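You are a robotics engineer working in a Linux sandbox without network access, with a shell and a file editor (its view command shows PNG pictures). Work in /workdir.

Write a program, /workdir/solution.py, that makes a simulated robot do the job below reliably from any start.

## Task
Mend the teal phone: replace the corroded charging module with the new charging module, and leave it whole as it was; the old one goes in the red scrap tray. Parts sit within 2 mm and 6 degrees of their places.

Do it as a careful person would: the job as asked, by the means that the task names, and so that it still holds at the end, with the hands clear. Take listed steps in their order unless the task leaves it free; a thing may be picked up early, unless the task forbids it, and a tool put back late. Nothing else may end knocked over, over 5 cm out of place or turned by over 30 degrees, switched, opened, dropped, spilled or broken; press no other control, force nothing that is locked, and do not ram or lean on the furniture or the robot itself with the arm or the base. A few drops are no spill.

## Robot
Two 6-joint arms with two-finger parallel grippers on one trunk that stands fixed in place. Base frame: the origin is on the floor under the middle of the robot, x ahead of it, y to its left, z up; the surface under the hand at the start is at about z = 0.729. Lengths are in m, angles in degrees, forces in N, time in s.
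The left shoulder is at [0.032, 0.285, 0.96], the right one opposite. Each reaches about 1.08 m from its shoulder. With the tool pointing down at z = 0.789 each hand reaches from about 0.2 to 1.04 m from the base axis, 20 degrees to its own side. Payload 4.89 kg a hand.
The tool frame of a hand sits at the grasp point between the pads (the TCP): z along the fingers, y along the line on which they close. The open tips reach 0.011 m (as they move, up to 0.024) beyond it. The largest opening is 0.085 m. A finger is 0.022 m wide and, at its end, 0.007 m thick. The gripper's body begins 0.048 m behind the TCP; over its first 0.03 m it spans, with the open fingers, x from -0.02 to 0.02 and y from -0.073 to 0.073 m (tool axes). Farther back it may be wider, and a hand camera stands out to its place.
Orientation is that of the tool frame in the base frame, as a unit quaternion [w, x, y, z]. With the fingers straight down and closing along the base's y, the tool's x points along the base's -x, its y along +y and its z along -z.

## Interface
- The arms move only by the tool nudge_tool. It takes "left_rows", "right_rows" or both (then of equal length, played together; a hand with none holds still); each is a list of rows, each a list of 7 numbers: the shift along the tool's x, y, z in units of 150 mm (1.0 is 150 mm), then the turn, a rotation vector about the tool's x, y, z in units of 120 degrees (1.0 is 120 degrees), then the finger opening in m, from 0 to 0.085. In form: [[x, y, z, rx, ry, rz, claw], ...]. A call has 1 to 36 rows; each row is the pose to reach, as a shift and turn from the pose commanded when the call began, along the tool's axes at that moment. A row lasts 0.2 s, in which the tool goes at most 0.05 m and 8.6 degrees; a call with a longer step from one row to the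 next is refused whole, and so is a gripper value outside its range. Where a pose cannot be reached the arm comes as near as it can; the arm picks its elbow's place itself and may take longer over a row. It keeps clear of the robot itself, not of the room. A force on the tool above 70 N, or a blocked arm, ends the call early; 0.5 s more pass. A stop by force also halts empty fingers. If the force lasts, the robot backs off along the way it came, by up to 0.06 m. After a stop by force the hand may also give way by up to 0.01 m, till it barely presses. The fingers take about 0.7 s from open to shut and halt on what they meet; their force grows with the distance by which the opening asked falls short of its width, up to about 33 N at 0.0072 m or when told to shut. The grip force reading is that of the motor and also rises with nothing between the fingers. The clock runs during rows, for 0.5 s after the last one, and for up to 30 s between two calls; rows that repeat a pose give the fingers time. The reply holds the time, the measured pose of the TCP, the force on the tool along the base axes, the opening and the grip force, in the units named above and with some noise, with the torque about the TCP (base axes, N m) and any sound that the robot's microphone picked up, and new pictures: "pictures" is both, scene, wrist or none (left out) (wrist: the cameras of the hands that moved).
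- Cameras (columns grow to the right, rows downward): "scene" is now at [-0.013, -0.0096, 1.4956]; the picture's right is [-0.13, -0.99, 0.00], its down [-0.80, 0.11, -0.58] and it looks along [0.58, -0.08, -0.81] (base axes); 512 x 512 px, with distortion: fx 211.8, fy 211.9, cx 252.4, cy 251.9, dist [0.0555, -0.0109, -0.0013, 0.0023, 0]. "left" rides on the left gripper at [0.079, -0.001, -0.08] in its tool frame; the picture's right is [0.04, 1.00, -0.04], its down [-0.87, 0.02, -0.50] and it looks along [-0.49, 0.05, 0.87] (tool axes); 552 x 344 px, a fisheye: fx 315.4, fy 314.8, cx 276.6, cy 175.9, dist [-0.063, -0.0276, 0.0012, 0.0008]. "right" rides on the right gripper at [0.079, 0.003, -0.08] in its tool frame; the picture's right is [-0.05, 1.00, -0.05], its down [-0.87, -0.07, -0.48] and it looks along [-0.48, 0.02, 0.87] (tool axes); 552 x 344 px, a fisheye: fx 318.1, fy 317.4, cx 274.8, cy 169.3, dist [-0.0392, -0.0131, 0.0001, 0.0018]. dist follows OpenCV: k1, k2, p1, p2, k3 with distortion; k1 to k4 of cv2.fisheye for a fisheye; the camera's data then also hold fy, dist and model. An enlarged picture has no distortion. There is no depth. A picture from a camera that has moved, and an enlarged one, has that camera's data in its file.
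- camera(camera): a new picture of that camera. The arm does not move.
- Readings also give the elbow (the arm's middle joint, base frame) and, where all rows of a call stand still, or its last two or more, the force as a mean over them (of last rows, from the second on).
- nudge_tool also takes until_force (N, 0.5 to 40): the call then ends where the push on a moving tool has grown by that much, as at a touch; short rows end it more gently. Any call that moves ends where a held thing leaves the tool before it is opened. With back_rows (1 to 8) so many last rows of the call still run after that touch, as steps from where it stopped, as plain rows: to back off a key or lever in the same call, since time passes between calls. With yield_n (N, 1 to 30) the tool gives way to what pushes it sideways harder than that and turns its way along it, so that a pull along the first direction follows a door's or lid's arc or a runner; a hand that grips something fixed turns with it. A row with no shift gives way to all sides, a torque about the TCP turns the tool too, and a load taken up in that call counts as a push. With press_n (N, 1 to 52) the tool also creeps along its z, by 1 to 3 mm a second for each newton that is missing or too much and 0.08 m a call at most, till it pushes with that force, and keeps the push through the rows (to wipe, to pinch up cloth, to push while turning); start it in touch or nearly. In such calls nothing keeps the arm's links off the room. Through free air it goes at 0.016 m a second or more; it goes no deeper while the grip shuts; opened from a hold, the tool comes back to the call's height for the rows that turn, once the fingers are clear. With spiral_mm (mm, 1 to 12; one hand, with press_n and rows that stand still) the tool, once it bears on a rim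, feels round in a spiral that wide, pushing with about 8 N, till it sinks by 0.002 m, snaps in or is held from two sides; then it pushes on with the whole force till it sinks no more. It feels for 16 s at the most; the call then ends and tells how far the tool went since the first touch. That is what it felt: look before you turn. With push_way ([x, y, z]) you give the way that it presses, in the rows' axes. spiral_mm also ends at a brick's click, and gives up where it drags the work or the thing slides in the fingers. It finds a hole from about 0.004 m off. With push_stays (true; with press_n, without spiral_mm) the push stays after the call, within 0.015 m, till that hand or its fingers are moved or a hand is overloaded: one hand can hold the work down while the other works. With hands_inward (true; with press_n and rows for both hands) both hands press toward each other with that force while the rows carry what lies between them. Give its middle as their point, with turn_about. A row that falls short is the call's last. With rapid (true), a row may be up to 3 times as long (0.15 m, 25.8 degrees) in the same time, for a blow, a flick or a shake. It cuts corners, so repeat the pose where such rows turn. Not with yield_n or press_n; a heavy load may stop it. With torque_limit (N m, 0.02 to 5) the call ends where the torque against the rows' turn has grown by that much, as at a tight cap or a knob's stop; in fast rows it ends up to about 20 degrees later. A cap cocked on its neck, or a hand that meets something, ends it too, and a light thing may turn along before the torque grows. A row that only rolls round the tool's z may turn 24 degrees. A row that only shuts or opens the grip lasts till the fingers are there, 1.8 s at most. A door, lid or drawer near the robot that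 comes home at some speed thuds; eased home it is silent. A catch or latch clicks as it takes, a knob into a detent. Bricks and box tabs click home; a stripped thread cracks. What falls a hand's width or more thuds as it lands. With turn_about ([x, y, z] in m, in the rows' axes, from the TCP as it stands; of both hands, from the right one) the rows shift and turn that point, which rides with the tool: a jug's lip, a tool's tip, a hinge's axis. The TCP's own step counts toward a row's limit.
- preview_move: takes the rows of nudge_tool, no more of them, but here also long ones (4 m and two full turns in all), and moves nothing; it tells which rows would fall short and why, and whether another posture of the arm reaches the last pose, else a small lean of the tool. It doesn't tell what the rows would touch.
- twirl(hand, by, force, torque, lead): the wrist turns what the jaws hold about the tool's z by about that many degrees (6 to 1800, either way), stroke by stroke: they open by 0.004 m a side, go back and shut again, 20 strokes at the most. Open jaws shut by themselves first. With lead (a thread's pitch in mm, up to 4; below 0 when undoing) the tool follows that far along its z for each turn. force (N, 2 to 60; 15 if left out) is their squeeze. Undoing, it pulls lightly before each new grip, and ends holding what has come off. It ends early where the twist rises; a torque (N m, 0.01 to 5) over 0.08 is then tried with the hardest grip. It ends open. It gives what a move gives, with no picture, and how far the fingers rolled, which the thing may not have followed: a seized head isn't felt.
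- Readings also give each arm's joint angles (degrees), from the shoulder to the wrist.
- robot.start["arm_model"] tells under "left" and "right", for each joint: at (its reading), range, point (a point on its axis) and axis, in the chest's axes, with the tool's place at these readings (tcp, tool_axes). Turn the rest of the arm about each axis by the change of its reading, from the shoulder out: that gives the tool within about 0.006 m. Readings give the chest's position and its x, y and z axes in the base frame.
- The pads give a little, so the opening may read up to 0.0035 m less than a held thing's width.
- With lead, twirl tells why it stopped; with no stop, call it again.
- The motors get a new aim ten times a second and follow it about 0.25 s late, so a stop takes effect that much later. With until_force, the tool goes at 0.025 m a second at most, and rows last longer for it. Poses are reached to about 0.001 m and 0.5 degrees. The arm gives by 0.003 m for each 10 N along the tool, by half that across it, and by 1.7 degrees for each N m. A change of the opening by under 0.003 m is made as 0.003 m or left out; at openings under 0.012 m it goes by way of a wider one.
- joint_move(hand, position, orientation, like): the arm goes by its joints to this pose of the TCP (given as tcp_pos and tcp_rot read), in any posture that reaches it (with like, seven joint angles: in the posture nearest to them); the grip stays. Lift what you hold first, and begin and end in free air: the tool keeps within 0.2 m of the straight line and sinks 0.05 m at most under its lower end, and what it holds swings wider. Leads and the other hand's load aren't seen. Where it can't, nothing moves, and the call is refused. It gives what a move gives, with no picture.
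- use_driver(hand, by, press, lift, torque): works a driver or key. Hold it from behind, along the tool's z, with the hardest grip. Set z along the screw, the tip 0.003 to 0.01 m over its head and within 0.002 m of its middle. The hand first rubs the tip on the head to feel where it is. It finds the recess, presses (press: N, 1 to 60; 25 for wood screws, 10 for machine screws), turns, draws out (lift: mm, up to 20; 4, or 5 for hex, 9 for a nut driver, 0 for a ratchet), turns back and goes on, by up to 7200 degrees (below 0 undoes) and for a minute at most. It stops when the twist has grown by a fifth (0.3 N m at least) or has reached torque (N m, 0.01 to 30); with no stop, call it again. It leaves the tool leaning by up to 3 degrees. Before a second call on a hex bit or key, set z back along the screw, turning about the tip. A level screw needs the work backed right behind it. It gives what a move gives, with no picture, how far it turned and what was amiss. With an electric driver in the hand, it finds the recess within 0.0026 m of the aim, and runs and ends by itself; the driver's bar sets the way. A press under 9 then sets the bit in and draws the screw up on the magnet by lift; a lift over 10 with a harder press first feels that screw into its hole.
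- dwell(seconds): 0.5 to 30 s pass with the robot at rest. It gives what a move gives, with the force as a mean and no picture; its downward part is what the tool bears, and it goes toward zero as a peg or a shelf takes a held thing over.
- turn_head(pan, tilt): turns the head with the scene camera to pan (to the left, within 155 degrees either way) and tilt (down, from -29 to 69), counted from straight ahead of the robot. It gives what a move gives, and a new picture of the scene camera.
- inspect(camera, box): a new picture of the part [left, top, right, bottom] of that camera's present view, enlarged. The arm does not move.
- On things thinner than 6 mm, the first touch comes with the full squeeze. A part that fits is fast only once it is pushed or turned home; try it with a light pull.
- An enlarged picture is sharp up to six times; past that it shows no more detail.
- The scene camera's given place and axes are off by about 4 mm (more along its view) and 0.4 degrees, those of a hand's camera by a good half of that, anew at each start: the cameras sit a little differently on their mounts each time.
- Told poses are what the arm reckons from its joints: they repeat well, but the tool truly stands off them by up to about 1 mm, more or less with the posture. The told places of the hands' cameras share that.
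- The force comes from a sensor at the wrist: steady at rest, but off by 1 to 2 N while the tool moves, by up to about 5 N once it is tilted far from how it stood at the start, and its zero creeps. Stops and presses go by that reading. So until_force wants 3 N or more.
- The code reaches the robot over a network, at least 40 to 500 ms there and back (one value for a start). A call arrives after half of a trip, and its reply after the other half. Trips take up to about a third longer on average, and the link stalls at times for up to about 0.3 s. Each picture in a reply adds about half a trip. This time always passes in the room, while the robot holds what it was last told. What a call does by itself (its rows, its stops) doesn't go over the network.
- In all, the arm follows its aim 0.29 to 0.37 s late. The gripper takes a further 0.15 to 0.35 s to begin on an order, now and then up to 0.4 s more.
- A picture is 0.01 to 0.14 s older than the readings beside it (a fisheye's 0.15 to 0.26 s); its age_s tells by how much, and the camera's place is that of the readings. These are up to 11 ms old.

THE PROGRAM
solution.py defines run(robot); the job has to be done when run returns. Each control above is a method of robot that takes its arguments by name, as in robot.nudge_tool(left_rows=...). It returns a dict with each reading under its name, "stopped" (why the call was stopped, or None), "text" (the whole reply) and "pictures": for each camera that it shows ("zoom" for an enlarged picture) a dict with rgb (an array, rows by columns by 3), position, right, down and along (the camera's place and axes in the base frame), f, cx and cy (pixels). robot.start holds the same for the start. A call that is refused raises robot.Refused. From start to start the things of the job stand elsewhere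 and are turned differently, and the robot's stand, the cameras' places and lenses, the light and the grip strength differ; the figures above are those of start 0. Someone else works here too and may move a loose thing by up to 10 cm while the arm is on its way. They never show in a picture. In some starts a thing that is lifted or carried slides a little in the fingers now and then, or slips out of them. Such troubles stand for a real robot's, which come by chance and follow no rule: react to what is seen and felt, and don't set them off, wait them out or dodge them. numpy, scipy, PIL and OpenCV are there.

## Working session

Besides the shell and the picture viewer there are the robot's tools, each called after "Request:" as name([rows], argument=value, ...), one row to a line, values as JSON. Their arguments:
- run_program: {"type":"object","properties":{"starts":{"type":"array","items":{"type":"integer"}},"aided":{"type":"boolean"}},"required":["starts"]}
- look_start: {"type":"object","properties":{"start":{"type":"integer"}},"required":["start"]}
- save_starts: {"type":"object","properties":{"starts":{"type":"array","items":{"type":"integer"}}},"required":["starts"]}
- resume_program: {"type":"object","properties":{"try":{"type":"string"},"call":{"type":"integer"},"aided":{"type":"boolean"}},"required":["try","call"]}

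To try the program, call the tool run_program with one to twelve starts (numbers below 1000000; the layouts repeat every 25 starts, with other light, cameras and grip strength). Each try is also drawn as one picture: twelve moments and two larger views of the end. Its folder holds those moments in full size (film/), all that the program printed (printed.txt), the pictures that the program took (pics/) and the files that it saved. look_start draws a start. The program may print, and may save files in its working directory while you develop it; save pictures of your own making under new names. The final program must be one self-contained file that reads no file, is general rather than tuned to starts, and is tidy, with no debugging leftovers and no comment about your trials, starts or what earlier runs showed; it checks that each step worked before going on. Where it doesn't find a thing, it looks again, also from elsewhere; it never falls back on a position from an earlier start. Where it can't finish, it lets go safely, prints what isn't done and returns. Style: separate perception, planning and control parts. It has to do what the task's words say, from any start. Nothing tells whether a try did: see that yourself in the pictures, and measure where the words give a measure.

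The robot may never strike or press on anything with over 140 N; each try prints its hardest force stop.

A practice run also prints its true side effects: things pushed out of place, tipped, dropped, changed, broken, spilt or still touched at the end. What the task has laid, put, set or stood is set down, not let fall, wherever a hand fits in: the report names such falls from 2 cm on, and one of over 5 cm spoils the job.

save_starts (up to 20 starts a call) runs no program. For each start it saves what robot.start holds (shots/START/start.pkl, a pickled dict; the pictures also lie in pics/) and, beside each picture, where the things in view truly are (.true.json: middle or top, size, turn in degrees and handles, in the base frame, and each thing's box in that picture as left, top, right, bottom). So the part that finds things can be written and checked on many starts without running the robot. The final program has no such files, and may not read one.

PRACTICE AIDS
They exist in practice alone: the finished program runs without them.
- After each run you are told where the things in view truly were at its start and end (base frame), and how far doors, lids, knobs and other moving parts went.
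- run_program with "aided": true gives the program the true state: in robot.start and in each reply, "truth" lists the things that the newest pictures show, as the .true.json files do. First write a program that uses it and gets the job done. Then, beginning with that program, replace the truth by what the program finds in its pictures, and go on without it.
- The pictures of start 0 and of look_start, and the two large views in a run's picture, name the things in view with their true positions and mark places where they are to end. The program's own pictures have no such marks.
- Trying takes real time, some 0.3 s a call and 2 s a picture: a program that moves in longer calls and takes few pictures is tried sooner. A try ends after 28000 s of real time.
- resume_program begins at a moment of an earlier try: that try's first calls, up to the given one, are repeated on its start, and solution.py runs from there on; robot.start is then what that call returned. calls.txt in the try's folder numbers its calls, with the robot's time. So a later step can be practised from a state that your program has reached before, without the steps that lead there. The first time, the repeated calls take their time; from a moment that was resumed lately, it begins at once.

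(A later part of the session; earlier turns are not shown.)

```bash
cd /workdir && ls && wc -l src/* && cat build.sh && cat src/1_model.py
```

```text
build.sh
dev
mont.py
old
pics
runs
shots
solution.py
src
start0
tmp
  347 src/1_model.py
  369 src/2_perception.py
  246 src/3_planning.py
  155 src/4_control.py
  228 src/5_scout.py
  322 src/6_job.py
 1667 total
#!/bin/bash
# build.sh [dev [drop chance]]
cd /workdir; cat src/[1-6]_*.py > solution.py; cp solution.py dev/final.py
[ "$1" = dev ] && cat dev/hooks.py >> solution.py
[ -n "$2" ] && printf '\n_DROPS = %s\n' $2 >> solution.py
python3 -c "import solution" 
"""Mend the teal phone: swap its corroded charging module for the new one.

The hand that has to stretch less takes the phone apart from the top (cover, battery, speaker, link strip), lays the
parts on the bench mat, puts the corroded module in the scrap tray and builds the phone up again round the new one.
Every part is looked at before it is taken and after it is seated, and is pressed till it snaps. One that has been
moved or has slipped is searched for, raked into the open if need be, and turned face up with the other hand's help.

Sections: geometry, what the things look like, perception, planning, control, the job.
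Poses are 4 x 4 matrices in metres. A part's frame lies in the middle of its top face with z up; once the part
is fitted, x points to the phone's camera end. The phone's frame lies amid the holder's four screw heads.
"""
from collections import Counter
from contextlib import suppress
from dataclasses import dataclass, field, replace
from itertools import product

import cv2
import numpy as np
from scipy import fft
from scipy.optimize import least_squares
from scipy.spatial.transform import Rotation

MM = 1e-3


class Setback(Exception):
    """A step went wrong in a way that another attempt may put right."""


class Stray(Setback):
    """A part shows at a place but lies on neither face."""

    def __init__(self, part, place):
        super().__init__(f"the {part.name} does not lie flat")
        self.place = place


def ask(robot, control, **arguments):
    """Call one of the robot's controls; a refusal counts as a setback."""
    try:
        return getattr(robot, control)(**arguments)
    except robot.Refused as refusal:
        raise Setback(f"{control} was refused: {refusal}") from refusal


# ======================================================================================================
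# Geometry
# ======================================================================================================

inv = np.linalg.inv


def pose(position=(0, 0, 0), yaw=0.0, pitch=0.0, roll=0.0):
    matrix = np.eye(4)
    matrix[:3, :3] = Rotation.from_euler("ZYX", [yaw, pitch, roll], degrees=True).as_matrix()
    matrix[:3, 3] = position
    return matrix


def twist(vector):
    """The pose of a shift (first three numbers) and a rotation vector (last three)."""
    matrix = np.eye(4)
    matrix[:3, :3] = Rotation.from_rotvec(vector[3:]).as_matrix()
    matrix[:3, 3] = vector[:3]
    return matrix


def untwist(matrix):
    return np.r_[matrix[:3, 3], Rotation.from_matrix(matrix[:3, :3]).as_rotvec()]


def apply(matrix, points):
    return np.asarray(points, float) @ matrix[:3, :3].T + matrix[:3, 3]


def shifted(matrix, by):
    return pose(by) @ matrix


def raised(matrix, by):
    return shifted(matrix, (0, 0, by))


def at_height(matrix, z):
    return raised(matrix, z - matrix[2, 3])


def yaw_of(matrix):
    return np.degrees(np.arctan2(matrix[1, 0] - matrix[0, 1], matrix[0, 0] + matrix[1, 1]))


def tilt_of(matrix):
    return np.degrees(np.arccos(np.clip(matrix[2, 2], -1, 1)))


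def levelled(matrix):
    return pose(matrix[:3, 3], yaw_of(matrix))


def apart(first, second):
    """Level distance between two poses."""
    return np.linalg.norm(first[:2, 3] - second[:2, 3])


def wrap(angle):
    return (angle + 180) % 360 - 180


def square(centre, half):
    """Corners of a level square."""
    return np.asarray(centre) + half * np.array([[1, 1, 0], [1, -1, 0], [-1, -1, 0], [-1, 1, 0]])


def outside(points, place, half):
    """How far points lie outside a level rectangle round a pose; negative within it."""
    return (np.abs(apply(inv(levelled(place)), points)[..., :2]) - half).max(-1)


def blocked(points, eye, boxes):
    """Which points are hidden from the eye by axis-parallel boxes, each a (low corner, high corner)."""
    hidden = np.zeros(points.shape[:-1], bool)
    rays = eye - points + 1e-12
    for low, high in boxes:
        first, second = (low - points) / rays, (high - points) / rays
        enter, leave = np.minimum(first, second).max(-1), np.maximum(first, second).min(-1)
        hidden |= (enter < leave) & (leave > 0) & (enter < 1)
    return hidden


# ======================================================================================================
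# What the things look like: millimetres at nominal size; the true size is measured on the holder
# ======================================================================================================

USUAL_SCALE = 0.97

COLOURS = {
    "teal": (35, 115, 120), "blue": (55, 85, 140), "brown": (115, 85, 62), "orange": (205, 122, 42),
    "yellow": (215, 180, 60), "red": (170, 42, 36), "black": (48, 48, 48), "white": (190, 190, 190),
}


@dataclass(frozen=True)
class Block:
    """A box; one without thickness is a print on a face."""
    colour: str
    centre: tuple
    half: tuple
    top: float = 0.0
    thick: float = 0.0
    radius: float = 0.0             # of the corners, seen from above
    bevel: float = 0.0              # radius of the upper and lower edges
    yaw: float = 0.0
    sides: tuple = (0, 1, 2, 3)     # those that show as an edge: +x, +y, -x, -y


@dataclass(frozen=True)
class Hold:
    """A way to take a part or, without depth, to press on it."""
    width: float                    # between the fingers
    depth: float                    # of the fingertips below the part's top
    at: tuple = (0, 0)
    yaw: float = 0.0
    play: float = 7.0               # how much wider than the part the fingers come down
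    tight: bool = False             # the fingers have to find a gap between ribs and go down to its floor
    lean: float = field(default=0.0, compare=False)     # round the line on which the fingers close, to reach farther


@dataclass(frozen=True)
class Part:
    name: str
    blocks: tuple
    seat: tuple                     # x and z of the part's frame in the phone's
    holds: tuple                    # those for which the fingers have room inside the phone
    spare_holds: tuple
    relay: tuple                    # two holds that two hands can have at once, one from each face
    presses: tuple = (Hold(0, 0),)  # the ways to press it home


def module_blocks(board, port):
    return (Block(board, (0, 0), (11.5, 20.9), thick=4.4, radius=1.2, bevel=0.65),
            Block(port, (-7.5, 0), (3.8, 4.15), top=0.15, sides=(0, 1, 3)),
            Block(board, (16.3, 0), (4.5, 7.25), top=-2.65, thick=1.75, sides=(0, 1, 3)),
            Block("yellow", (16.45, 0), (2.45, 5.3), top=-2.65))


COVER_ENDS = (Hold(62.9, 9.0, (-35, 0)), Hold(62.9, 9.0, (35, 0)))
COVER = Part(
    "back cover",
    (Block("teal", (0, 0), (69.0, 31.4), thick=12.2, radius=7.7, bevel=1.0),
     Block("white", (-23.0, -2.1), (11.65, 18.95), yaw=4.0)),
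    seat=(0, 12.7), holds=(Hold(62.9, 9.0),), spare_holds=COVER_ENDS, relay=COVER_ENDS)

BATTERY_SIDES, BATTERY_ENDS = Hold(46.0, 6.0), Hold(58.5, 6.0, yaw=90)
BATTERY = Part(
    "battery",
    (Block("black", (0, 0), (29.25, 23.0), thick=7.6, radius=1.5, bevel=1.15),
     Block("white", (-7.3, 0), (14.75, 18.9)),
     Block("yellow", (20.35, 0), (2.75, 22.05))),
    seat=(-0.9, 10.2), holds=(BATTERY_SIDES,), relay=(BATTERY_SIDES, BATTERY_ENDS),
    spare_holds=(BATTERY_ENDS, replace(BATTERY_SIDES, at=(-20, 0)), replace(BATTERY_ENDS, at=(0, -14)),
                 replace(BATTERY_SIDES, at=(20, 0)), replace(BATTERY_ENDS, at=(0, 14))))

SPEAKER_ENDS, SPEAKER_SIDES = Hold(53.2, 6.2), Hold(22.4, 5.0, yaw=90)
SPEAKER = Part(
    "speaker box",
    (Block("black", (0, 0), (11.2, 26.5), thick=4.4, radius=1.0, bevel=1.05),
     Block("white", (0, -13.6), (7.4, 9.5), radius=5.4),
     Block("black", (0, -25.0), (10.0, 1.3), top=-4.4, thick=4.8, sides=()),
     Block("black", (0, 25.0), (10.0, 1.3), top=-4.4, thick=4.8, sides=())),
    seat=(-52.8, 10.5), holds=(SPEAKER_ENDS,), relay=(SPEAKER_ENDS, SPEAKER_SIDES),
    spare_holds=tuple(replace(SPEAKER_SIDES, at=(0, y)) for y in (0, -16, 16)))

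STRIP_PLUGS = (Hold(14.7, 4.2, (31, 0)), Hold(14.7, 4.2, (-31, 0)))
STRIP = Part(
    "link strip",
    (Block("orange", (0, 0), (30.2, 7.3), top=-6.55, thick=0.9, sides=(1, 3)),
     Block("white", (-34.85, 0), (4.75, 7.35), thick=7.45, bevel=0.5),
     Block("white", (34.85, 0), (4.75, 7.35), thick=7.45, bevel=0.5),
     Block("white", (-34.85, 0), (3.2, 5.8)),
     Block("white", (34.85, 0), (3.2, 5.8))),
    seat=(-0.9, 9.0), holds=(STRIP_PLUGS[0], replace(STRIP_PLUGS[1], at=(-28, 0))), relay=STRIP_PLUGS,
    spare_holds=tuple(Hold(9.5, 5.0, at, yaw=90) for at in product((34.85, -34.85), (5.5, -5.5))),
    presses=(Hold(63, 0, yaw=90), Hold(0, 0, (-34.85, 0))))

MODULE_ENDS, MODULE_SIDES = Hold(41.8, 3.4, play=5), Hold(23.0, 2.9, yaw=90, play=4, tight=True)
NEW_MODULE = Part(
    "new module", module_blocks("blue", "white"),
    seat=(-52.8, 5.9), holds=(MODULE_ENDS, MODULE_SIDES), relay=(MODULE_ENDS, Hold(32.0, 3.8, (4.5, 0), yaw=90)),
    spare_holds=tuple(Hold(23.0, 3.6, (0, y), yaw=90) for y in (-19, 19)))
OLD_MODULE = replace(NEW_MODULE, name="corroded module", blocks=module_blocks("brown", "brown"),
                     holds=(MODULE_SIDES, replace(MODULE_ENDS, play=3)))

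STACK = (STRIP, SPEAKER, BATTERY, COVER)       # what lies over the module, in the order of fitting


def overturned(part):
    """A part that has rolled onto its face, as a part of its own."""
    height = max(block.thick - block.top for block in part.blocks)
    blocks = tuple(replace(block, top=block.thick - block.top - height) for block in part.blocks if block.thick)
    holds = tuple(replace(hold, depth=0.8 * height) for hold in part.relay)
    return Part(f"overturned {part.name}", blocks, part.seat, holds, spare_holds=(), relay=holds)


UNDERSIDES = {part: overturned(part) for part in (*STACK, OLD_MODULE, NEW_MODULE)}
OTHER_SIDE = {**UNDERSIDES, **{underside: part for part, underside in UNDERSIDES.items()}}

SCREWS = np.array([(x * 80.5, y * 25.1, 0) for x in (-1, 1) for y in (-1, 1)])
SCREW_RADIUS = 3.2
HOLDER_PLATE = Block("white", (0, 0), (100.3, 57.5), top=-4.2, thick=16.8, radius=6.0)
CLOSED_PHONE = (
    HOLDER_PLATE,
    Block("black", (-80.4, 0), (10.8, 35.4), thick=4.0),
    Block("black", (80.4, 0), (10.8, 35.4), thick=4.0),
    *(replace(block, top=COVER.seat[1]) for block in COVER.blocks),
)
PHONE_HALF = (91.2, 35.4)   # with its clamps
BOARD_LEVEL = -21.0         # parts board and bench mat, in the phone's frame
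MAT_LEVEL = -28.4
TRAY_HALF = (50.0, 40.0)
TRAY_FLOOR = 4.0            # above the board
TRAY_HEIGHT = 20.0
PROUD = 1.2                 # a part that lies in its seat stands so much higher till it is pressed home


class Shape:
    """Blocks at their true size, as outline points with normals and as coloured points on the top faces."""

    def __init__(self, blocks, scale=1.0):
        unit = scale * MM
        size = max(np.hypot(*np.add(np.abs(block.centre), block.half)) for block in blocks)
        outline = [(owner, *spot) for owner, block in enumerate(blocks) for spot in self._outline(block, size / 16)]
        self.owners, points, self.normals = map(np.array, zip(*outline))
        self.points = points * unit
        self.radius, self.half = size * unit, np.abs(self.points[:, :2]).max(0)
        self.height = max(block.thick - block.top for block in blocks) * unit
        self.thick, self.bevel = np.array([(block.thick, block.bevel) for block in blocks])[self.owners].T * unit
        self.solids = [self._core(block) * unit for block in blocks if block.thick]
        self.faces = [(block.colour, self._face(block, blocks[i + 1:]) * unit) for i, block in enumerate(blocks)]

    @staticmethod
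    def _frame(block):
        return pose((*block.centre, block.top), block.yaw)

    @staticmethod
    def _core(block):
        half = np.subtract(block.half, 0.1 + 0.3 * max(block.radius, block.bevel))
        skin = 0.1 + 0.3 * block.bevel
        return np.array([[*(block.centre - half), block.top - block.thick + skin],
                         [*(block.centre + half), block.top - skin]])

    @classmethod
    def _outline(cls, block, spacing):
        for side in block.sides:
            frame = cls._frame(block) @ pose(yaw=90 * side)
            out, along = block.half[::-1] if side % 2 else block.half
            straight = along - max(block.radius, 1.0)
            spots = [(out, y, 1, 0) for y in np.linspace(-straight, straight, max(3, round(2 * straight / spacing)))]
            if block.radius > 2:
                spots += [(out + block.radius * (np.cos(a) - 1), along + block.radius * (np.sin(a) - 1),
                           np.cos(a), np.sin(a)) for a in np.radians([18, 36, 54, 72])]
            for x, y, *normal in spots:
                yield apply(frame, (x, y, 0)), frame[:3, :2] @ normal

    @classmethod
    def _face(cls, block, above):
        steps = np.linspace(-0.85, 0.85, 9)
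        points = apply(cls._frame(block), [(x * block.half[0], y * block.half[1], 0) for x in steps for y in steps])
        for other in above:
            bare = (np.abs(apply(inv(cls._frame(other)), points)[:, :2]) > np.add(other.half, 1.0)).any(1)
            points = points[bare] if bare.any() else points
        return points

    def surround(self, margin):
        """Points round the shape, about a margin outside it."""
        return self.points + margin * self.normals

    def outline_from(self, eye):
        """The outline points for an eye in the shape's frame, which of them it sees and which lie at a wall's foot."""
        sight = eye - self.points
        lean = np.arctan2((sight * self.normals).sum(1), sight[:, 2])
        foot = (lean > 0) & (self.thick > 0)
        drop = np.where(foot, self.thick - self.bevel, self.bevel) + self.bevel * np.sin(lean)
        points = self.points - self.normals * (self.bevel * (1 - np.cos(lean)))[:, None] - np.outer(drop, (0, 0, 1))
        return points, ~blocked(points, eye, self.solids), foot


MAX_OPENING = 0.085
FINGER_WIDTH = 0.022


def finger_reach(opening):
    """How far the fingertips stand beyond the grasp point; the linkage pushes them out as it shuts."""
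    return np.interp(opening / MM, [0, 8, 15, 25, 35, 45, 55, 65, 75, 85],
                     [24.0, 24.3, 24.3, 23.9, 23.2, 21.8, 20.1, 17.7, 14.6, 11.0]) * MM


def finger_boxes(opening):
    """Boxes round the pads, links and body of a gripper, in the hand's frame."""
    side, tip = opening / 2 / MM, -finger_reach(opening) / MM
    boxes = [((-38, -45, 48), (38, 45, 150))]
    for x, near, far, low, high in ((12, side - 1, side + 9, tip - 1, tip + 40),
                                    (15, side + 5, side + 24, tip + 14, tip + 60),
                                    (21, side + 5, 75, tip + 36, 90)):
        boxes += [((-x, near, low), (x, far, high)), ((-x, -far, low), (x, -near, high))]
    return np.array(boxes) * MM
```

```bash
cd /workdir && cat src/2_perception.py
```

```text
# ======================================================================================================
# Perception
# ======================================================================================================

def told_pose(picture):
    """A camera's pose as the robot tells it: x right, y down, z along the view."""
    matrix = pose(picture["position"])
    axes = np.column_stack([picture["right"], picture["down"], picture["along"]])
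    matrix[:3, :3] = Rotation.from_matrix(axes).as_matrix()
    return matrix


def chroma(rgb):
    logs = np.log(np.asarray(rgb, float) + 12)
    return logs[..., [0, 2]] - logs[..., [1]]


class Camera:
    """Takes enlarged pictures of chosen places. It rides on the given hand, or else stands still."""

    def __init__(self, robot, name, picture, hand=None):
        self.robot, self.name, self.lens, self.hand = robot, name, picture, hand
        self.mount = inv(hand.pose) @ told_pose(picture) if hand else told_pose(picture)
        self.correction = np.eye(4)
        self.balance = np.ones(3)

    def pixels(self, points):
        """Where points lie in the camera's own, distorted picture."""
        local = apply(inv(self.hand.pose @ self.mount if self.hand else self.mount), points)
        flat = local[:, :2] / np.maximum(local[:, 2:], 1e-3)
        radius = np.linalg.norm(flat, axis=1, keepdims=True) + 1e-9
        k = self.lens.get("dist", (0, 0))
        if self.lens.get("model") == "fisheye":
            angle = np.arctan(radius)
            flat = flat * angle * (1 + k[0] * angle ** 2 + k[1] * angle ** 4) / radius
        else:
            flat = flat * (1 + k[0] * np.minimum(radius, 1.3) ** 2 + k[1] * np.minimum(radius, 1.3) ** 4)
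        return flat * self.lens["f"] + (self.lens["cx"], self.lens["cy"])

    def look(self, points):
        size = np.array(self.lens["rgb"].shape[1::-1])
        pixels = self.pixels(points)
        low = np.clip(np.floor(pixels.min(0)), 0, size - 24)
        high = np.clip(np.ceil(pixels.max(0)), low + 24, size)
        reply = ask(self.robot, "inspect", camera=self.name, box=[int(v) for v in (*low, *high)])
        return View(reply["pictures"]["zoom"], self)


class View:
    """An enlarged picture, free of distortion, with the camera's place."""

    def __init__(self, picture, camera):
        self.camera = camera
        self.told = told_pose(picture)
        self.focal, self.centre = picture["f"], np.array([picture["cx"], picture["cy"]])
        self.rgb = cv2.GaussianBlur(np.asarray(picture["rgb"], np.float32), (0, 0), 0.8)
        self.light = np.percentile(self.rgb.mean(2), 80)
        self.fingers = (camera.hand.pose, finger_boxes(camera.hand.width)) if camera.hand else None

    @property
    def pose(self):
        return self.told @ self.camera.correction

    @property
    def eye(self):
        return self.pose[:3, 3]

    def project(self, points, correction=None):
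        local = apply(inv(self.pose if correction is None else self.told @ correction), points)
        return local[..., :2] / np.maximum(local[..., 2:], 1e-3) * self.focal + self.centre

    def pixel_size(self, point):
        return apply(inv(self.pose), point)[2] / self.focal

    def slide(self, points, z):
        """The points at height z that look the same as the given ones."""
        return self.eye + (points - self.eye) * (z - self.eye[2]) / (points[..., 2:] - self.eye[2])

    def shows(self, points):
        """Which points lie in the picture and clear of the fingers."""
        pixels = self.project(points)
        seen = ((pixels > 3) & (pixels < np.array(self.rgb.shape[1::-1]) - 4)).all(-1)
        if self.fingers:
            to_hand = inv(self.fingers[0])
            seen &= ~blocked(apply(to_hand, points), apply(to_hand, self.eye), self.fingers[1])
        return seen

    def colours(self, points):
        """The colours seen at a two-dimensional array of points."""
        pixels = self.project(points).astype(np.float32)
        seen = cv2.remap(self.rgb, pixels[..., 0], pixels[..., 1], cv2.INTER_LINEAR, borderMode=cv2.BORDER_REPLICATE)
        return seen * self.camera.balance

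    def plan(self, centre, half, step):
        """A level grid of points (rows along x, columns along y) and the colours seen on it."""
        offsets = np.arange(-round(half / step), round(half / step) + 1) * step
        points = np.stack(np.meshgrid(offsets, offsets, [0.0], indexing="ij"), -1)[:, :, 0] + centre
        return points, self.colours(points)

    def likeness(self, rgb, colour):
        """From 0 to 1, how well colours of this picture pass for a named one, be it paler or deeper."""
        seen, wanted = chroma(rgb), chroma(COLOURS[colour])
        strength = np.clip(seen @ wanted / (wanted @ wanted + 1e-9), 0.6, 1.8)
        miss = np.linalg.norm(seen - strength[..., None] * wanted, axis=-1) / (0.17 + 0.12 * np.linalg.norm(wanted))
        shade = np.log((rgb.mean(-1) + 12) / (self.light + 12))
        darkest, lightest = {"black": (-9, -0.65), "white": (-0.45, 9), "brown": (-1.3, -0.2)}.get(colour, (-1.6, 9))
        return np.exp(-0.5 * (miss ** 2 + ((shade - np.clip(shade, darkest, lightest)) / 0.2) ** 2))

    def colour_match(self, shape, place):
        """How well the picture bears a shape's colours where it would lie."""
        marks = []
        for colour, face in shape.faces:
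            points = apply(place, face)
            if (seen := self.shows(points)).any():
                marks.append(self.likeness(self.colours(points[None, seen])[0], colour).mean())
            elif not marks:
                return 0.0
        return np.sqrt(marks[0] * np.mean(marks))


@dataclass
class Sighting:
    pose: np.ndarray
    score: float


def best(sightings):
    return max(sightings, key=lambda sighting: sighting.score)


def edge_directions(rgb):
    """Edge strength (0 to 1) and doubled edge angle at each pixel, as complex numbers."""
    smooth = cv2.GaussianBlur(np.log(rgb + 25).astype(np.float32), (0, 0), 1.1)
    along_x, along_y = np.gradient(smooth, axis=(0, 1))
    edges = ((along_x + 1j * along_y) ** 2).sum(2)
    return edges / ((along_x ** 2 + along_y ** 2).sum(2) + 0.04 ** 2)


def search(view, shape, centre, half, yaws=range(-180, 180, 5)):
    """The likeliest level pose of a shape within a square of a picture, by its outline and its colours."""
    step = shape.radius / 32
    margin = 44
    grid, rgb = view.plan(centre, half + margin * step, step)
    edges = edge_directions(rgb) * view.shows(grid)
    size = [fft.next_fast_len(n) for n in edges.shape]
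    spectrum = fft.fft2(edges.astype(np.complex64), size)
    candidates = []
    for yaw in yaws:
        place = pose(centre, yaw)
        points, seen, _ = shape.outline_from(apply(inv(place), view.eye))
        flat = view.slide(apply(place, points[seen]), centre[2]) - centre
        cells = np.round(flat[:, :2] / step).astype(int) % size
        normals = shape.normals[seen] @ place[:3, :3].T
        template = np.zeros(size, np.complex64)
        np.add.at(template, tuple(cells.T), (normals[:, 0] + 1j * normals[:, 1]) ** 2 / len(normals))
        scores = fft.ifft2(spectrum * fft.fft2(template).conj()).real
        scores = scores[margin:len(grid) - margin, margin:len(grid) - margin]
        for _ in range(4):
            row, column = np.unravel_index(scores.argmax(), scores.shape)
            candidates.append((scores[row, column], grid[row + margin, column + margin], yaw))
            scores[max(row - 8, 0):row + 9, max(column - 8, 0):column + 9] = 0
    found = Sighting(pose(centre), 0.0)
    for outline_score, position, yaw in sorted(candidates, key=lambda candidate: -candidate[0]):
        if outline_score <= found.score:
            break
        place = pose(position, yaw)
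        found = best([found, Sighting(place, outline_score * view.colour_match(shape, place))])
    return found


def resemblance(first, second):
    """From 0 to 1, how well two colours of one picture pass for the same surface."""
    shade = np.log((first.mean(-1) + 12) / (second.mean(-1) + 12))
    return np.exp(-0.5 * (np.sum((chroma(first) - chroma(second)) ** 2, -1) / 0.18 ** 2 + shade ** 2 / 0.35 ** 2))


def trace_edges(view, points, normals, along, span, inside):
    """For each point, how far along its normal a face of the inside colour ends, and whether it clearly does."""
    step, flank = 0.7 * view.pixel_size(points.mean(0)), 5
    count = max(4, int(np.ceil(span / step)))
    offsets = np.arange(-count - flank, count + flank + 1) * step
    lines = points[:, None] + normals[:, None] * offsets[:, None]
    profile = np.mean([view.colours(lines + along[:, None] * k * step) for k in (-4, -2, 0, 2, 4)], 0)
    slope = 2 * np.linalg.norm(np.gradient(np.sqrt(profile + 4), axis=1), axis=2)[:, flank:-flank]
    within = resemblance(profile, inside[:, None])
    ends = 0.1 + within[:, :-2 * flank] * (1 - 0.6 * within[:, 2 * flank:])
    offsets = offsets[flank:-flank]
    crest = np.zeros_like(slope, bool)
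    crest[:, 1:-1] = (slope[:, 1:-1] > slope[:, :-2]) & (slope[:, 1:-1] >= slope[:, 2:])
    merit = crest * slope ** 2 / (slope ** 2 + 0.5 ** 2) * ends * np.exp(-0.7 * (offsets / offsets[-1]) ** 2)
    peak = np.clip(merit.argmax(1), 1, 2 * count - 1)
    before, top, after = (slope[np.arange(len(points)), peak + k] for k in (-1, 0, 1))
    fraction = np.clip(0.5 * (after - before) / np.maximum(2 * top - before - after, 1e-6), -0.5, 0.5)
    return offsets[peak] + fraction * step, crest.any(1) & (top > 0.25)


def sight_planes(view, shape, place, span, sunk):
    """Outline points of a shape, each with the plane through the eye and the edge seen near it.

    Also returns how many points were looked for. The wall feet of a sunk shape are taken to be hidden.
    """
    local, seen, foot = shape.outline_from(apply(inv(place), view.eye))
    usable = seen & view.shows(apply(place, local)) & ~(foot & sunk)
    if not usable.any():
        return np.zeros((0, 3)), np.zeros((0, 4)), 0
    faces = np.array([np.median(view.colours(apply(place, face)[None])[0], 0) for _, face in shape.faces])
    walls = view.colours(apply(place, local + np.outer(0.4 * shape.thick, (0, 0, 1)))[None])[0]
    inside = np.where(foot[:, None], walls, faces[shape.owners])[usable]
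    points, normals = apply(place, local[usable]), shape.normals[usable] @ place[:3, :3].T
    along = np.cross(normals, place[:3, 2])
    offsets, clear = trace_edges(view, points, normals, along, span, inside)
    planes = np.cross(points + normals * offsets[:, None] - view.eye, along)[clear]
    planes /= np.linalg.norm(planes, axis=1, keepdims=True)
    return local[usable][clear], np.column_stack([planes, planes @ view.eye]), usable.sum()


def fit(views, shape, guess, freedom, sunk=False, spans=(2.5, 1.5, 0.9, 0.6)):
    """Draw a shape's outline onto the edges in some pictures.

    freedom is how far the guess may be off, in its own frame: three shifts (mm) and three turns (degrees).
    The score is the share of the outline that was found, times the match of the colours.
    """
    unit = np.r_[np.multiply(freedom[:3], MM), np.radians(freedom[3:])]
    change, place = np.zeros(6), guess
    for span in spans:
        anchors, planes, sought = zip(*(sight_planes(view, shape, place, span * MM, sunk) for view in views))
        anchors, planes = np.vstack(anchors), np.vstack(planes)
        if len(anchors) < 15:
            return Sighting(guess, 0.0)
        for _ in range(7):
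            miss = ((apply(place, anchors) * planes[:, :3]).sum(1) - planes[:, 3]) / MM
            across = planes[:, :3] @ place[:3, :3]
            slopes = np.column_stack([across, np.cross(anchors, across)]) * unit / MM
            weighted = slopes.T / (1 + (miss / (0.3 * span)) ** 2) / (0.5 * span) ** 2
            change = change - np.linalg.solve(weighted @ slopes + np.eye(6), weighted @ miss + change)
            place = guess @ twist(change * unit)
    found = np.sum(np.abs(miss) < 0.35) / sum(sought)
    return Sighting(place, found * np.sqrt(max(view.colour_match(shape, place) for view in views)))


def fit_leaning(views, shape, guess, lean=10, sunk=False):
    """Fit a shape that may lean any way."""
    leans = [pose(pitch=pitch * lean, roll=roll * lean) for pitch, roll in ((0, 0), (1, 0), (-1, 0), (0, 1), (0, -1))]
    return best(fit(views, shape, guess @ lean, (6, 6, 10, 10, 10, 6), sunk) for lean in leans)


def recognise(view, shape, near, half, levels):
    """The likeliest pose of a shape that lies within a square round a point, at about one of some heights."""
    starts = [search(view, shape, view.slide(near, z), half).pose for z in levels]
    return fit_leaning([view], shape, best(fit_leaning([view], shape, start, lean=20) for start in starts).pose)


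def find_screw(view, near, half):
    """The pixel of the bright screw head on a black clamp that lies near a point, or None."""
    step, radius = 0.25 * MM, SCREW_RADIUS * MM
    grid, rgb = view.plan(near, half + 2 * radius, step)
    reach = round(2 * radius / step)
    disc = (np.hypot(*np.mgrid[-reach:reach + 1, -reach:reach + 1]) * step < radius).astype(np.float32)
    scores = cv2.matchTemplate(np.log(rgb.mean(2) + 12).astype(np.float32), disc, cv2.TM_CCOEFF_NORMED)
    row, column = np.unravel_index(scores.argmax(), scores.shape)
    if scores[row, column] < 0.7:
        return None
    centre = grid[row + reach, column + reach]
    angles = np.linspace(0, 2 * np.pi, 32, endpoint=False)
    normals = np.column_stack([np.cos(angles), np.sin(angles), 0 * angles])
    terms = np.column_stack([normals[:, :2], np.ones(len(angles))])
    for span in (1.2 * MM, 0.7 * MM):
        rim, head = centre + radius * normals, view.colours([[centre]])[0]
        offsets, clear = trace_edges(view, rim, normals, np.cross(normals, (0, 0, 1)), span, head)
        if not (clear & view.shows(rim)).all():
            return None
        solution = np.linalg.lstsq(terms, offsets, rcond=None)[0]
        centre, radius = centre + (*solution[:2], 0), radius + solution[2]
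    return view.project(centre) if np.std(offsets - terms @ solution) < 0.09 * MM else None


def screw_marks(views, phone, scale):
    """Each screw of the holder that some pictures show, as a (view, screw, pixel)."""
    marks = [(view, screw, find_screw(view, apply(phone, screw * scale * MM), 0.021))
             for view in views for screw in SCREWS]
    return [mark for mark in marks if mark[2] is not None]


def survey_holder(marks, guess):
    """The phone's pose and size and the hand camera's true seat, from marks of the screws.

    Also returns the typical miss, in mm.
    """
    unit = np.array([0.02, 0.02, 0.02, 10, 0.05, *[2 * MM] * 3, *np.radians([0.3] * 3)])

    def unpack(values):
        values = values * unit
        return guess @ pose(values[:3], values[3]), USUAL_SCALE + values[4], twist(values[5:])

    def misses(values):
        phone, scale, correction = unpack(values)
        return np.concatenate([(view.project(apply(phone, screw * scale * MM), correction) - pixel)
                               * view.pixel_size(phone[:3, 3]) / MM for view, screw, pixel in marks])

    solution = least_squares(lambda values: np.r_[misses(values) / 0.1, values], np.zeros(len(unit)), loss="soft_l1",
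                             f_scale=2.0).x
    return (*unpack(solution), np.median(np.abs(misses(solution))))


def balance_white(view, phone):
    """Set a camera's colour balance by the bare sides of the grey holder and the board beside it."""
    points = [(x, y, z) for x in range(-60, 61, 10) for y, z in ((-75, -21), (-48, -4), (48, -4), (75, -21))]
    view.camera.balance = np.ones(3)
    rgb = view.colours(apply(phone, np.array(points) * MM)[None])[0] + 1
    view.camera.balance = 1 / np.clip(np.median(rgb / rgb.mean(1, keepdims=True), axis=0), 0.75, 1.3)


def find_tray(view, centre, half):
    """The red tray (x along its length) within a square at half its height."""
    step = 2 * MM
    grid, rgb = view.plan(centre, half, step)
    tint = chroma(rgb)
    red = ((tint[..., 0] > 0.4) & (tint[..., 1] > -0.6 * tint[..., 0])).astype(np.float32)
    red = cv2.morphologyEx(red, cv2.MORPH_CLOSE, np.ones((5, 5), np.uint8))
    seen = view.shows(grid).astype(np.float32)
    offsets = np.stack([*np.mgrid[-40:41, -40:41], np.zeros((81, 81))], -1) * step
    most, found = 0.0, Sighting(pose(centre), 0.0)
    for yaw in range(-90, 90, 5):
        inside = (np.abs(apply(pose(yaw=-yaw), offsets))[..., :2] < np.multiply(TRAY_HALF, MM)).all(2)
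        kernel = cv2.GaussianBlur((inside / inside.sum()).astype(np.float32), (0, 0), 2)
        evidence, share = (cv2.filter2D(layer, -1, kernel, borderType=cv2.BORDER_CONSTANT)
                           for layer in ((1.4 * red - 0.4) * seen, seen))
        peak = np.unravel_index(evidence.argmax(), evidence.shape)
        if evidence[peak] > most:
            most, found = evidence[peak], Sighting(pose(grid[peak], yaw), evidence[peak] / max(share[peak], 0.35))
    return found


def find_newcomer(before, view, colour, centre, half, known):
    """Of the patches that an earlier picture lacks, the one most like a colour (x along its length), or None.

    The known things, each a (pose, half size), are left out.
    """
    step = 1.5 * MM
    grid, rgb = view.plan(centre, half, step)
    earlier = before.colours(grid)
    changed = resemblance(rgb, earlier * np.median(rgb / (earlier + 1), axis=(0, 1))) < 0.4
    changed &= view.shows(grid) & before.shows(grid)
    for place, size in known:
        changed &= outside(view.slide(grid, place[2, 3]), place, size) > 0.012
    count, labels = cv2.connectedComponents(changed.astype(np.uint8))
    likeness, patches = view.likeness(rgb, colour), []
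    for label in range(1, count):
        points, marks = grid[labels == label], likeness[labels == label]
        if len(points) * (step / MM) ** 2 > 100 and (score := np.percentile(marks, 85)) > 0.33:
            length = np.linalg.eigh(np.cov(points[:, :2].T, aweights=marks ** 2))[1][:, 1]
            middle = np.average(points, axis=0, weights=marks ** 2)
            patches.append(Sighting(pose(middle, np.degrees(np.arctan2(length[1], length[0]))), score))
    return best(patches).pose if patches else None


def find_free_mat(view, centre, half):
    """A grid on the bench, and how far each of its points lies from anything that is not bare green mat."""
    step = 3 * MM
    grid, rgb = view.plan(centre, half, step)
    tint = chroma(cv2.GaussianBlur(rgb, (0, 0), 1.0))
    greenness = -tint.sum(2)
    least = max(0.4 * np.percentile(greenness, 75), 0.06)
    green = (greenness > least) & (-tint[..., 0] > least / 2) & (np.abs(edge_directions(rgb)) < 0.8)
    green &= view.shows(grid)
    room = cv2.distanceTransform(np.pad(green, 1).astype(np.uint8), cv2.DIST_L2, 5)[1:-1, 1:-1]
    return grid.reshape(-1, 3), room.ravel() * step
```

```bash
cd /workdir && cat src/3_planning.py
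```

```text
# ======================================================================================================
# Planning
# ======================================================================================================

class Arm:
    """Where an arm can put its hand."""

    SPAN = 0.80                 # from shoulder to wrist, with the elbow still a little bent
    WRIST_LENGTH = 0.10         # in the plane of the arm, square to the hand
    WRIST_OFFSET = 0.133        # inward from that plane
    HAND_LENGTH = 0.242
    WRIST_RANGE = 160           # degrees either way

    def __init__(self, shoulder):
        self.shoulder = shoulder

    def own(self, place):
        """A pose that is given for the right arm, mirrored if this is the left."""
        mirror = np.diag([1, -np.sign(self.shoulder[1]), 1, 1])
        return mirror @ place @ mirror

    def stretch(self, points):
        return np.linalg.norm(points[..., :2] - self.shoulder[:2], axis=-1)

    def strain(self, phone, tray):
        """How far the job makes the arm stretch; over the tray the hand may lean much more than in the phone."""
        return max(self.stretch(phone[:3, 3]), self.stretch(tray[:3, 3]) - 0.09)

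    def heading(self, point):
        """The way that the arm points when its hand is over a point."""
        x, y, _ = point - self.shoulder
        outward = np.arcsin(min(self.WRIST_OFFSET / np.hypot(x, y), 1)) * np.sign(self.shoulder[1])
        return np.degrees(np.arctan2(y, x) + outward)

    def wrist_turn(self, hand):
        """How far from the middle of its range the wrist stands at a pose of the hand."""
        return wrap(yaw_of(hand) - self.heading(hand[:3, 3]))

    def turned_to(self, hand):
        """A pose of the hand, or its like with the fingers swapped if the wrist does not turn so far."""
        return hand if abs(self.wrist_turn(hand)) < self.WRIST_RANGE else hand @ pose(yaw=180)

    def reaches(self, hand):
        top = hand @ pose((0, 0, self.HAND_LENGTH))
        (back, out), (upright, up) = (inv(pose(self.shoulder, self.heading(top[:3, 3]))) @ top)[::2, 2:]
        wrist = (out, up) - np.array([upright, -back]) * self.WRIST_LENGTH / np.hypot(upright, back)
        return np.linalg.norm(wrist) < self.SPAN

    def leant(self, hand, z):
        """A pose of the hand, tipped back over an edge at height z under it till the arm reaches."""
        edge = pose((*hand[:2, 3], z), self.heading(hand[:3, 3])) @ pose((-0.025, 0, 0))
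        poses = [edge @ pose(pitch=-lean) @ inv(edge) @ hand for lean in range(0, 37, 2)]
        return next(filter(self.reaches, poses), poses[-1])


class Bench:
    """What is known about the work place, and the hand poses that follow from it."""

    def __init__(self, phone, scale, arm):
        self.phone, self.scale, self.unit, self.arm = phone, scale, scale * MM, arm
        self.shapes = {part: Shape(part.blocks, scale) for part in OTHER_SIDE}
        self.fitted = {*STACK, OLD_MODULE}
        self.places = {part: self.seat(part) for part in self.fitted}
        self.misses = Counter()         # failed grasps on each part where it now lies
        self.tray = self.mat_points = self.mat_room = None

    def level(self, height):
        """The z of a nominal height in the phone's frame."""
        return self.phone[2, 3] + height * self.unit

    def seat(self, part):
        return self.phone @ pose(np.array([part.seat[0], 0, part.seat[1]]) * self.unit)

    def note(self, part, place):
        self.places.pop(OTHER_SIDE[part], None)
        self.places[part] = self.seat(part) if part in self.fitted and self.lies_in_seat(part, place) else place

    def lies_in_seat(self, part, place, proud=PROUD + 1.0):
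        """Whether both ends of a part are over its seat, and no higher than given (mm)."""
        x, y = self.shapes[part].half
        ends = np.array([[x, 0, 0], [-x, 0, 0], [0, y, 0], [0, -y, 0]])
        off = (apply(inv(self.seat(part)) @ place, ends) - ends) / MM
        return np.abs(off[:, :2]).max() < 1.3 and off[:, 2].mean() < proud and off[:, 2].max() < proud + 0.8

    def over_phone(self, place):
        return outside(place[:3, 3], self.phone, np.multiply(PHONE_HALF, self.unit)) < 0

    def others(self, part):
        """The phone and all parts but one, each as a pose and a half size."""
        return [(self.seat(COVER), np.multiply(PHONE_HALF, self.unit)),
                *((place, self.shapes[other].half) for other, place in self.places.items()
                  if other not in (part, OTHER_SIDE[part]))]

    def leant(self, hold, *places):
        """A hold with the least lean at which the arm reaches it at some places, or else at the first; or None."""
        for lean in sorted(range(-24, 25, 2), key=abs):
            if all(self.arm.reaches(self.grasp(replace(hold, lean=lean), place)) for place in places):
                return replace(hold, lean=lean)
        return self.leant(hold, places[0]) if places[1:] else None

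    def reachable(self, holds, *places):
        """Those of some holds that the arm reaches, the nearly upright ones first."""
        return sorted(filter(None, (self.leant(hold, *places) for hold in holds)), key=lambda h: max(abs(h.lean), 4))

    def holds(self, part, place):
        """The ways to take a part at a place, first those in which the fingers close level."""
        holds = self.reachable(part.holds, place, self.seat(part) if part in UNDERSIDES else place)
        if not self.lies_in_seat(part, place):
            holds += self.reachable(part.spare_holds, place)
        return sorted(holds or part.holds, key=lambda hold: max(abs((place @ pose(yaw=hold.yaw))[2, 1]), 0.15))

    def touch(self, part, presses):
        """The hand's pose and opening at which its fingertips meet a fitted part in one of some ways."""
        press = (self.reachable(presses, self.seat(part)) or presses)[0]
        return self.grasp(press, self.seat(part)), self.width(press)

    def hold(self, part, place):
        """How to take a part at a place: anew after each miss."""
        holds = self.holds(part, place)
        return holds[self.misses[part] % len(holds)]

    def hemmed_in(self, part):
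        """Whether a part outside the phone has been missed in every hold."""
        place = self.places[part]
        return self.misses[part] >= len(self.holds(part, place)) and not self.over_phone(place)

    def hold_spots(self, part):
        place = self.places[part]
        return [place @ pose(np.array([*at, 0]) * self.unit) for at in {hold.at for hold in part.relay}]

    def ways_out(self, part, spots):
        """Level poses at some spots with x pointing into the open, best first; by choice across a spot's own x."""
        things = [*self.others(part), (self.phone, np.multiply(HOLDER_PLATE.half, self.unit))]

        def merit(way):
            end = apply(way, (RAKE_STROKE, 0, 0))
            to_rim = np.inf if self.tray is None else abs(outside(end, self.tray, np.multiply(TRAY_HALF, MM)))
            room = min(0.04, to_rim, *(outside(end, *thing) for thing in things))
            return room + 0.025 * abs(way[:3, 0] @ spots[0][:3, 1]) - max(self.arm.stretch(end), UPRIGHT_REACH)

        ways = [levelled(spot) @ pose(yaw=turn) for spot in spots for turn in (90, -90, 0, 180)]
        return sorted(ways, key=merit, reverse=True)

    def width(self, hold):
        return hold.width * self.unit

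    def grasp(self, hold, place):
        """The hand's pose for a hold on a part at a place; what leaning fingertips have below its top is centred."""
        slope, depth = np.radians(hold.lean), hold.depth * self.unit
        below = min(FINGER_WIDTH, depth / max(abs(np.tan(slope)), 1e-9))
        side = np.sign(hold.lean) / 2
        tips = place @ pose(np.array([*hold.at, -hold.depth]) * self.unit, hold.yaw)
        corner = tips @ pose((-side * below, 0, 0), pitch=-hold.lean)
        return corner @ pose((side * FINGER_WIDTH, 0, finger_reach(self.width(hold))))

    def takeover(self, underside, place, given):
        """How to take a part from a hand that has the given hold on its underside: hold, hand pose and part pose."""
        hold = OTHER_SIDE[underside].relay[1 - underside.relay.index(given)]
        hold = replace(hold, depth=hold.depth + 3, play=14)
        place = place @ pose((0, 0, -self.shapes[underside].height), roll=180)
        grasp = self.grasp(hold, place)
        return hold, grasp if -110 < yaw_of(self.arm.own(grasp)) < 70 else grasp @ pose(yaw=180), place

    def hover(self, hold, place, height):
        """An upright hand pose over the grasp, no lower than clears everything on the bench."""
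        above = raised(levelled(self.grasp(hold, place)), height)
        return at_height(above, max(above[2, 3], self.travel_level))

    @property
    def travel_level(self):
        return self.level(COVER.seat[1] + 8) + finger_reach(0)

    def carry_level(self, part):
        """The z at which a carried part's top goes: low, but with its underside above the open phone."""
        return self.level(SPEAKER.seat[1] + 5) + self.shapes[part].height

    def resting_levels(self, part):
        """The heights at which the top of a loose part may lie."""
        return [self.level(height) + self.shapes[part].height
                for height in (MAT_LEVEL, BOARD_LEVEL + 4, HOLDER_PLATE.top, OLD_MODULE.seat[1])]

    def within_reach(self, place):
        """Whether the hand gets to a place and has room there; the leaflet stands behind the phone."""
        return self.arm.stretch(place[:3, 3]) < LEANING_REACH and place[0, 3] < self.phone[0, 3] + 0.14

    def room_beside(self, place, radius):
        return np.linalg.norm(self.mat_points[:, :2] - place[:2, 3], axis=1) - radius

    def keep_off(self, place):
        """Note that something lies on the mat at a place."""
        self.mat_room = np.minimum(self.mat_room, self.room_beside(place, 0.04))

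    def parking(self, part, yaw, arm):
        """A place on the bare mat for an arm to lay a part, near the phone and clear of the other parts."""
        points = self.mat_points
        needed = self.shapes[part].radius + 0.025
        room = np.min([self.mat_room] + [self.room_beside(place, self.shapes[other].radius + 0.005)
                                         for other, place in self.places.items() if other != part], axis=0)
        stretches = np.array([self.arm.stretch(points), arm.stretch(points)])
        cost = np.linalg.norm(points[:, :2] - self.phone[:2, 3], axis=1) + 0.2 * stretches.mean(0)
        usable = (room > needed) & (points[:, 0] < self.phone[0, 3])
        usable &= (stretches.min(0) > 0.35) & (stretches.max(0) < UPRIGHT_REACH - 0.05)
        if not usable.any():
            raise Setback(f"no free place on the mat for the {part.name}")
        x, y, _ = points[usable][cost[usable].argmin()]
        return pose((x, y, self.level(MAT_LEVEL) + self.shapes[part].height), yaw_of(self.phone) + yaw)

    def scrap_place(self, grip):
        """Where the old module goes in the tray, with the fingers opening along the tray's length.

        A hand that has to lean turns its camera outward instead, where it stays high and looks down into the tray.
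        """
        middle = np.r_[self.tray[:2, 3], self.level(BOARD_LEVEL + TRAY_FLOOR) + self.shapes[OLD_MODULE].height]
        yaw = wrap(2 * (yaw_of(self.tray) + 90)) / 2
        if self.arm.stretch(middle) > UPRIGHT_REACH:
            yaw = self.arm.heading(middle) + 145
        return self.arm.leant(pose(middle, yaw + yaw_of(grip)) @ inv(grip), middle[2]) @ grip

    def at_tray_height(self, place):
        return self.level(MAT_LEVEL + TRAY_FLOOR + 2) < place[2, 3] < self.level(BOARD_LEVEL + TRAY_HEIGHT)

    def within_tray(self, place):
        return self.tray is not None and outside(place[:3, 3], self.tray, np.multiply(TRAY_HALF, MM)) < -0.012


UPRIGHT_REACH = 0.90        # from the shoulder, seen from above
LEANING_REACH = 1.08
RAKE_STROKE = 0.035

# Hand poses in the phone's frame that show the holder's screws from several sides.
SURVEY_STATIONS = (pose((0.035, 0, 0.125), pitch=-18), pose((0, 0.025, 0.105), yaw=85), pose((-0.055, 0, 0.060)),
                   pose((0, -0.025, 0.105), yaw=-85), pose((0.100, 0, 0.065)))

# Poses of the right hand; those of the left are their mirror images.
REST = pose((0.44, -0.31, 1.20))                            # clear of the other arm and of the head camera's view
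STANDBY = pose((0.58, -0.30, 1.00))                         # while the other hand gets ready to take a part
OFFER = pose((0.50, -0.02, 0.99), yaw=45, pitch=-70)        # holding the part out to it


def interpolate(start, goal, pace):
    """Poses along a straight move, none farther from the last than a row allows."""
    change = untwist(inv(start) @ goal)
    count = int(np.ceil(max(np.linalg.norm(change[:3]) / pace, np.degrees(np.linalg.norm(change[3:])) / 8, 1) - 1e-6))
    return [start @ twist(change * (i + 1) / count) for i in range(count)]
```

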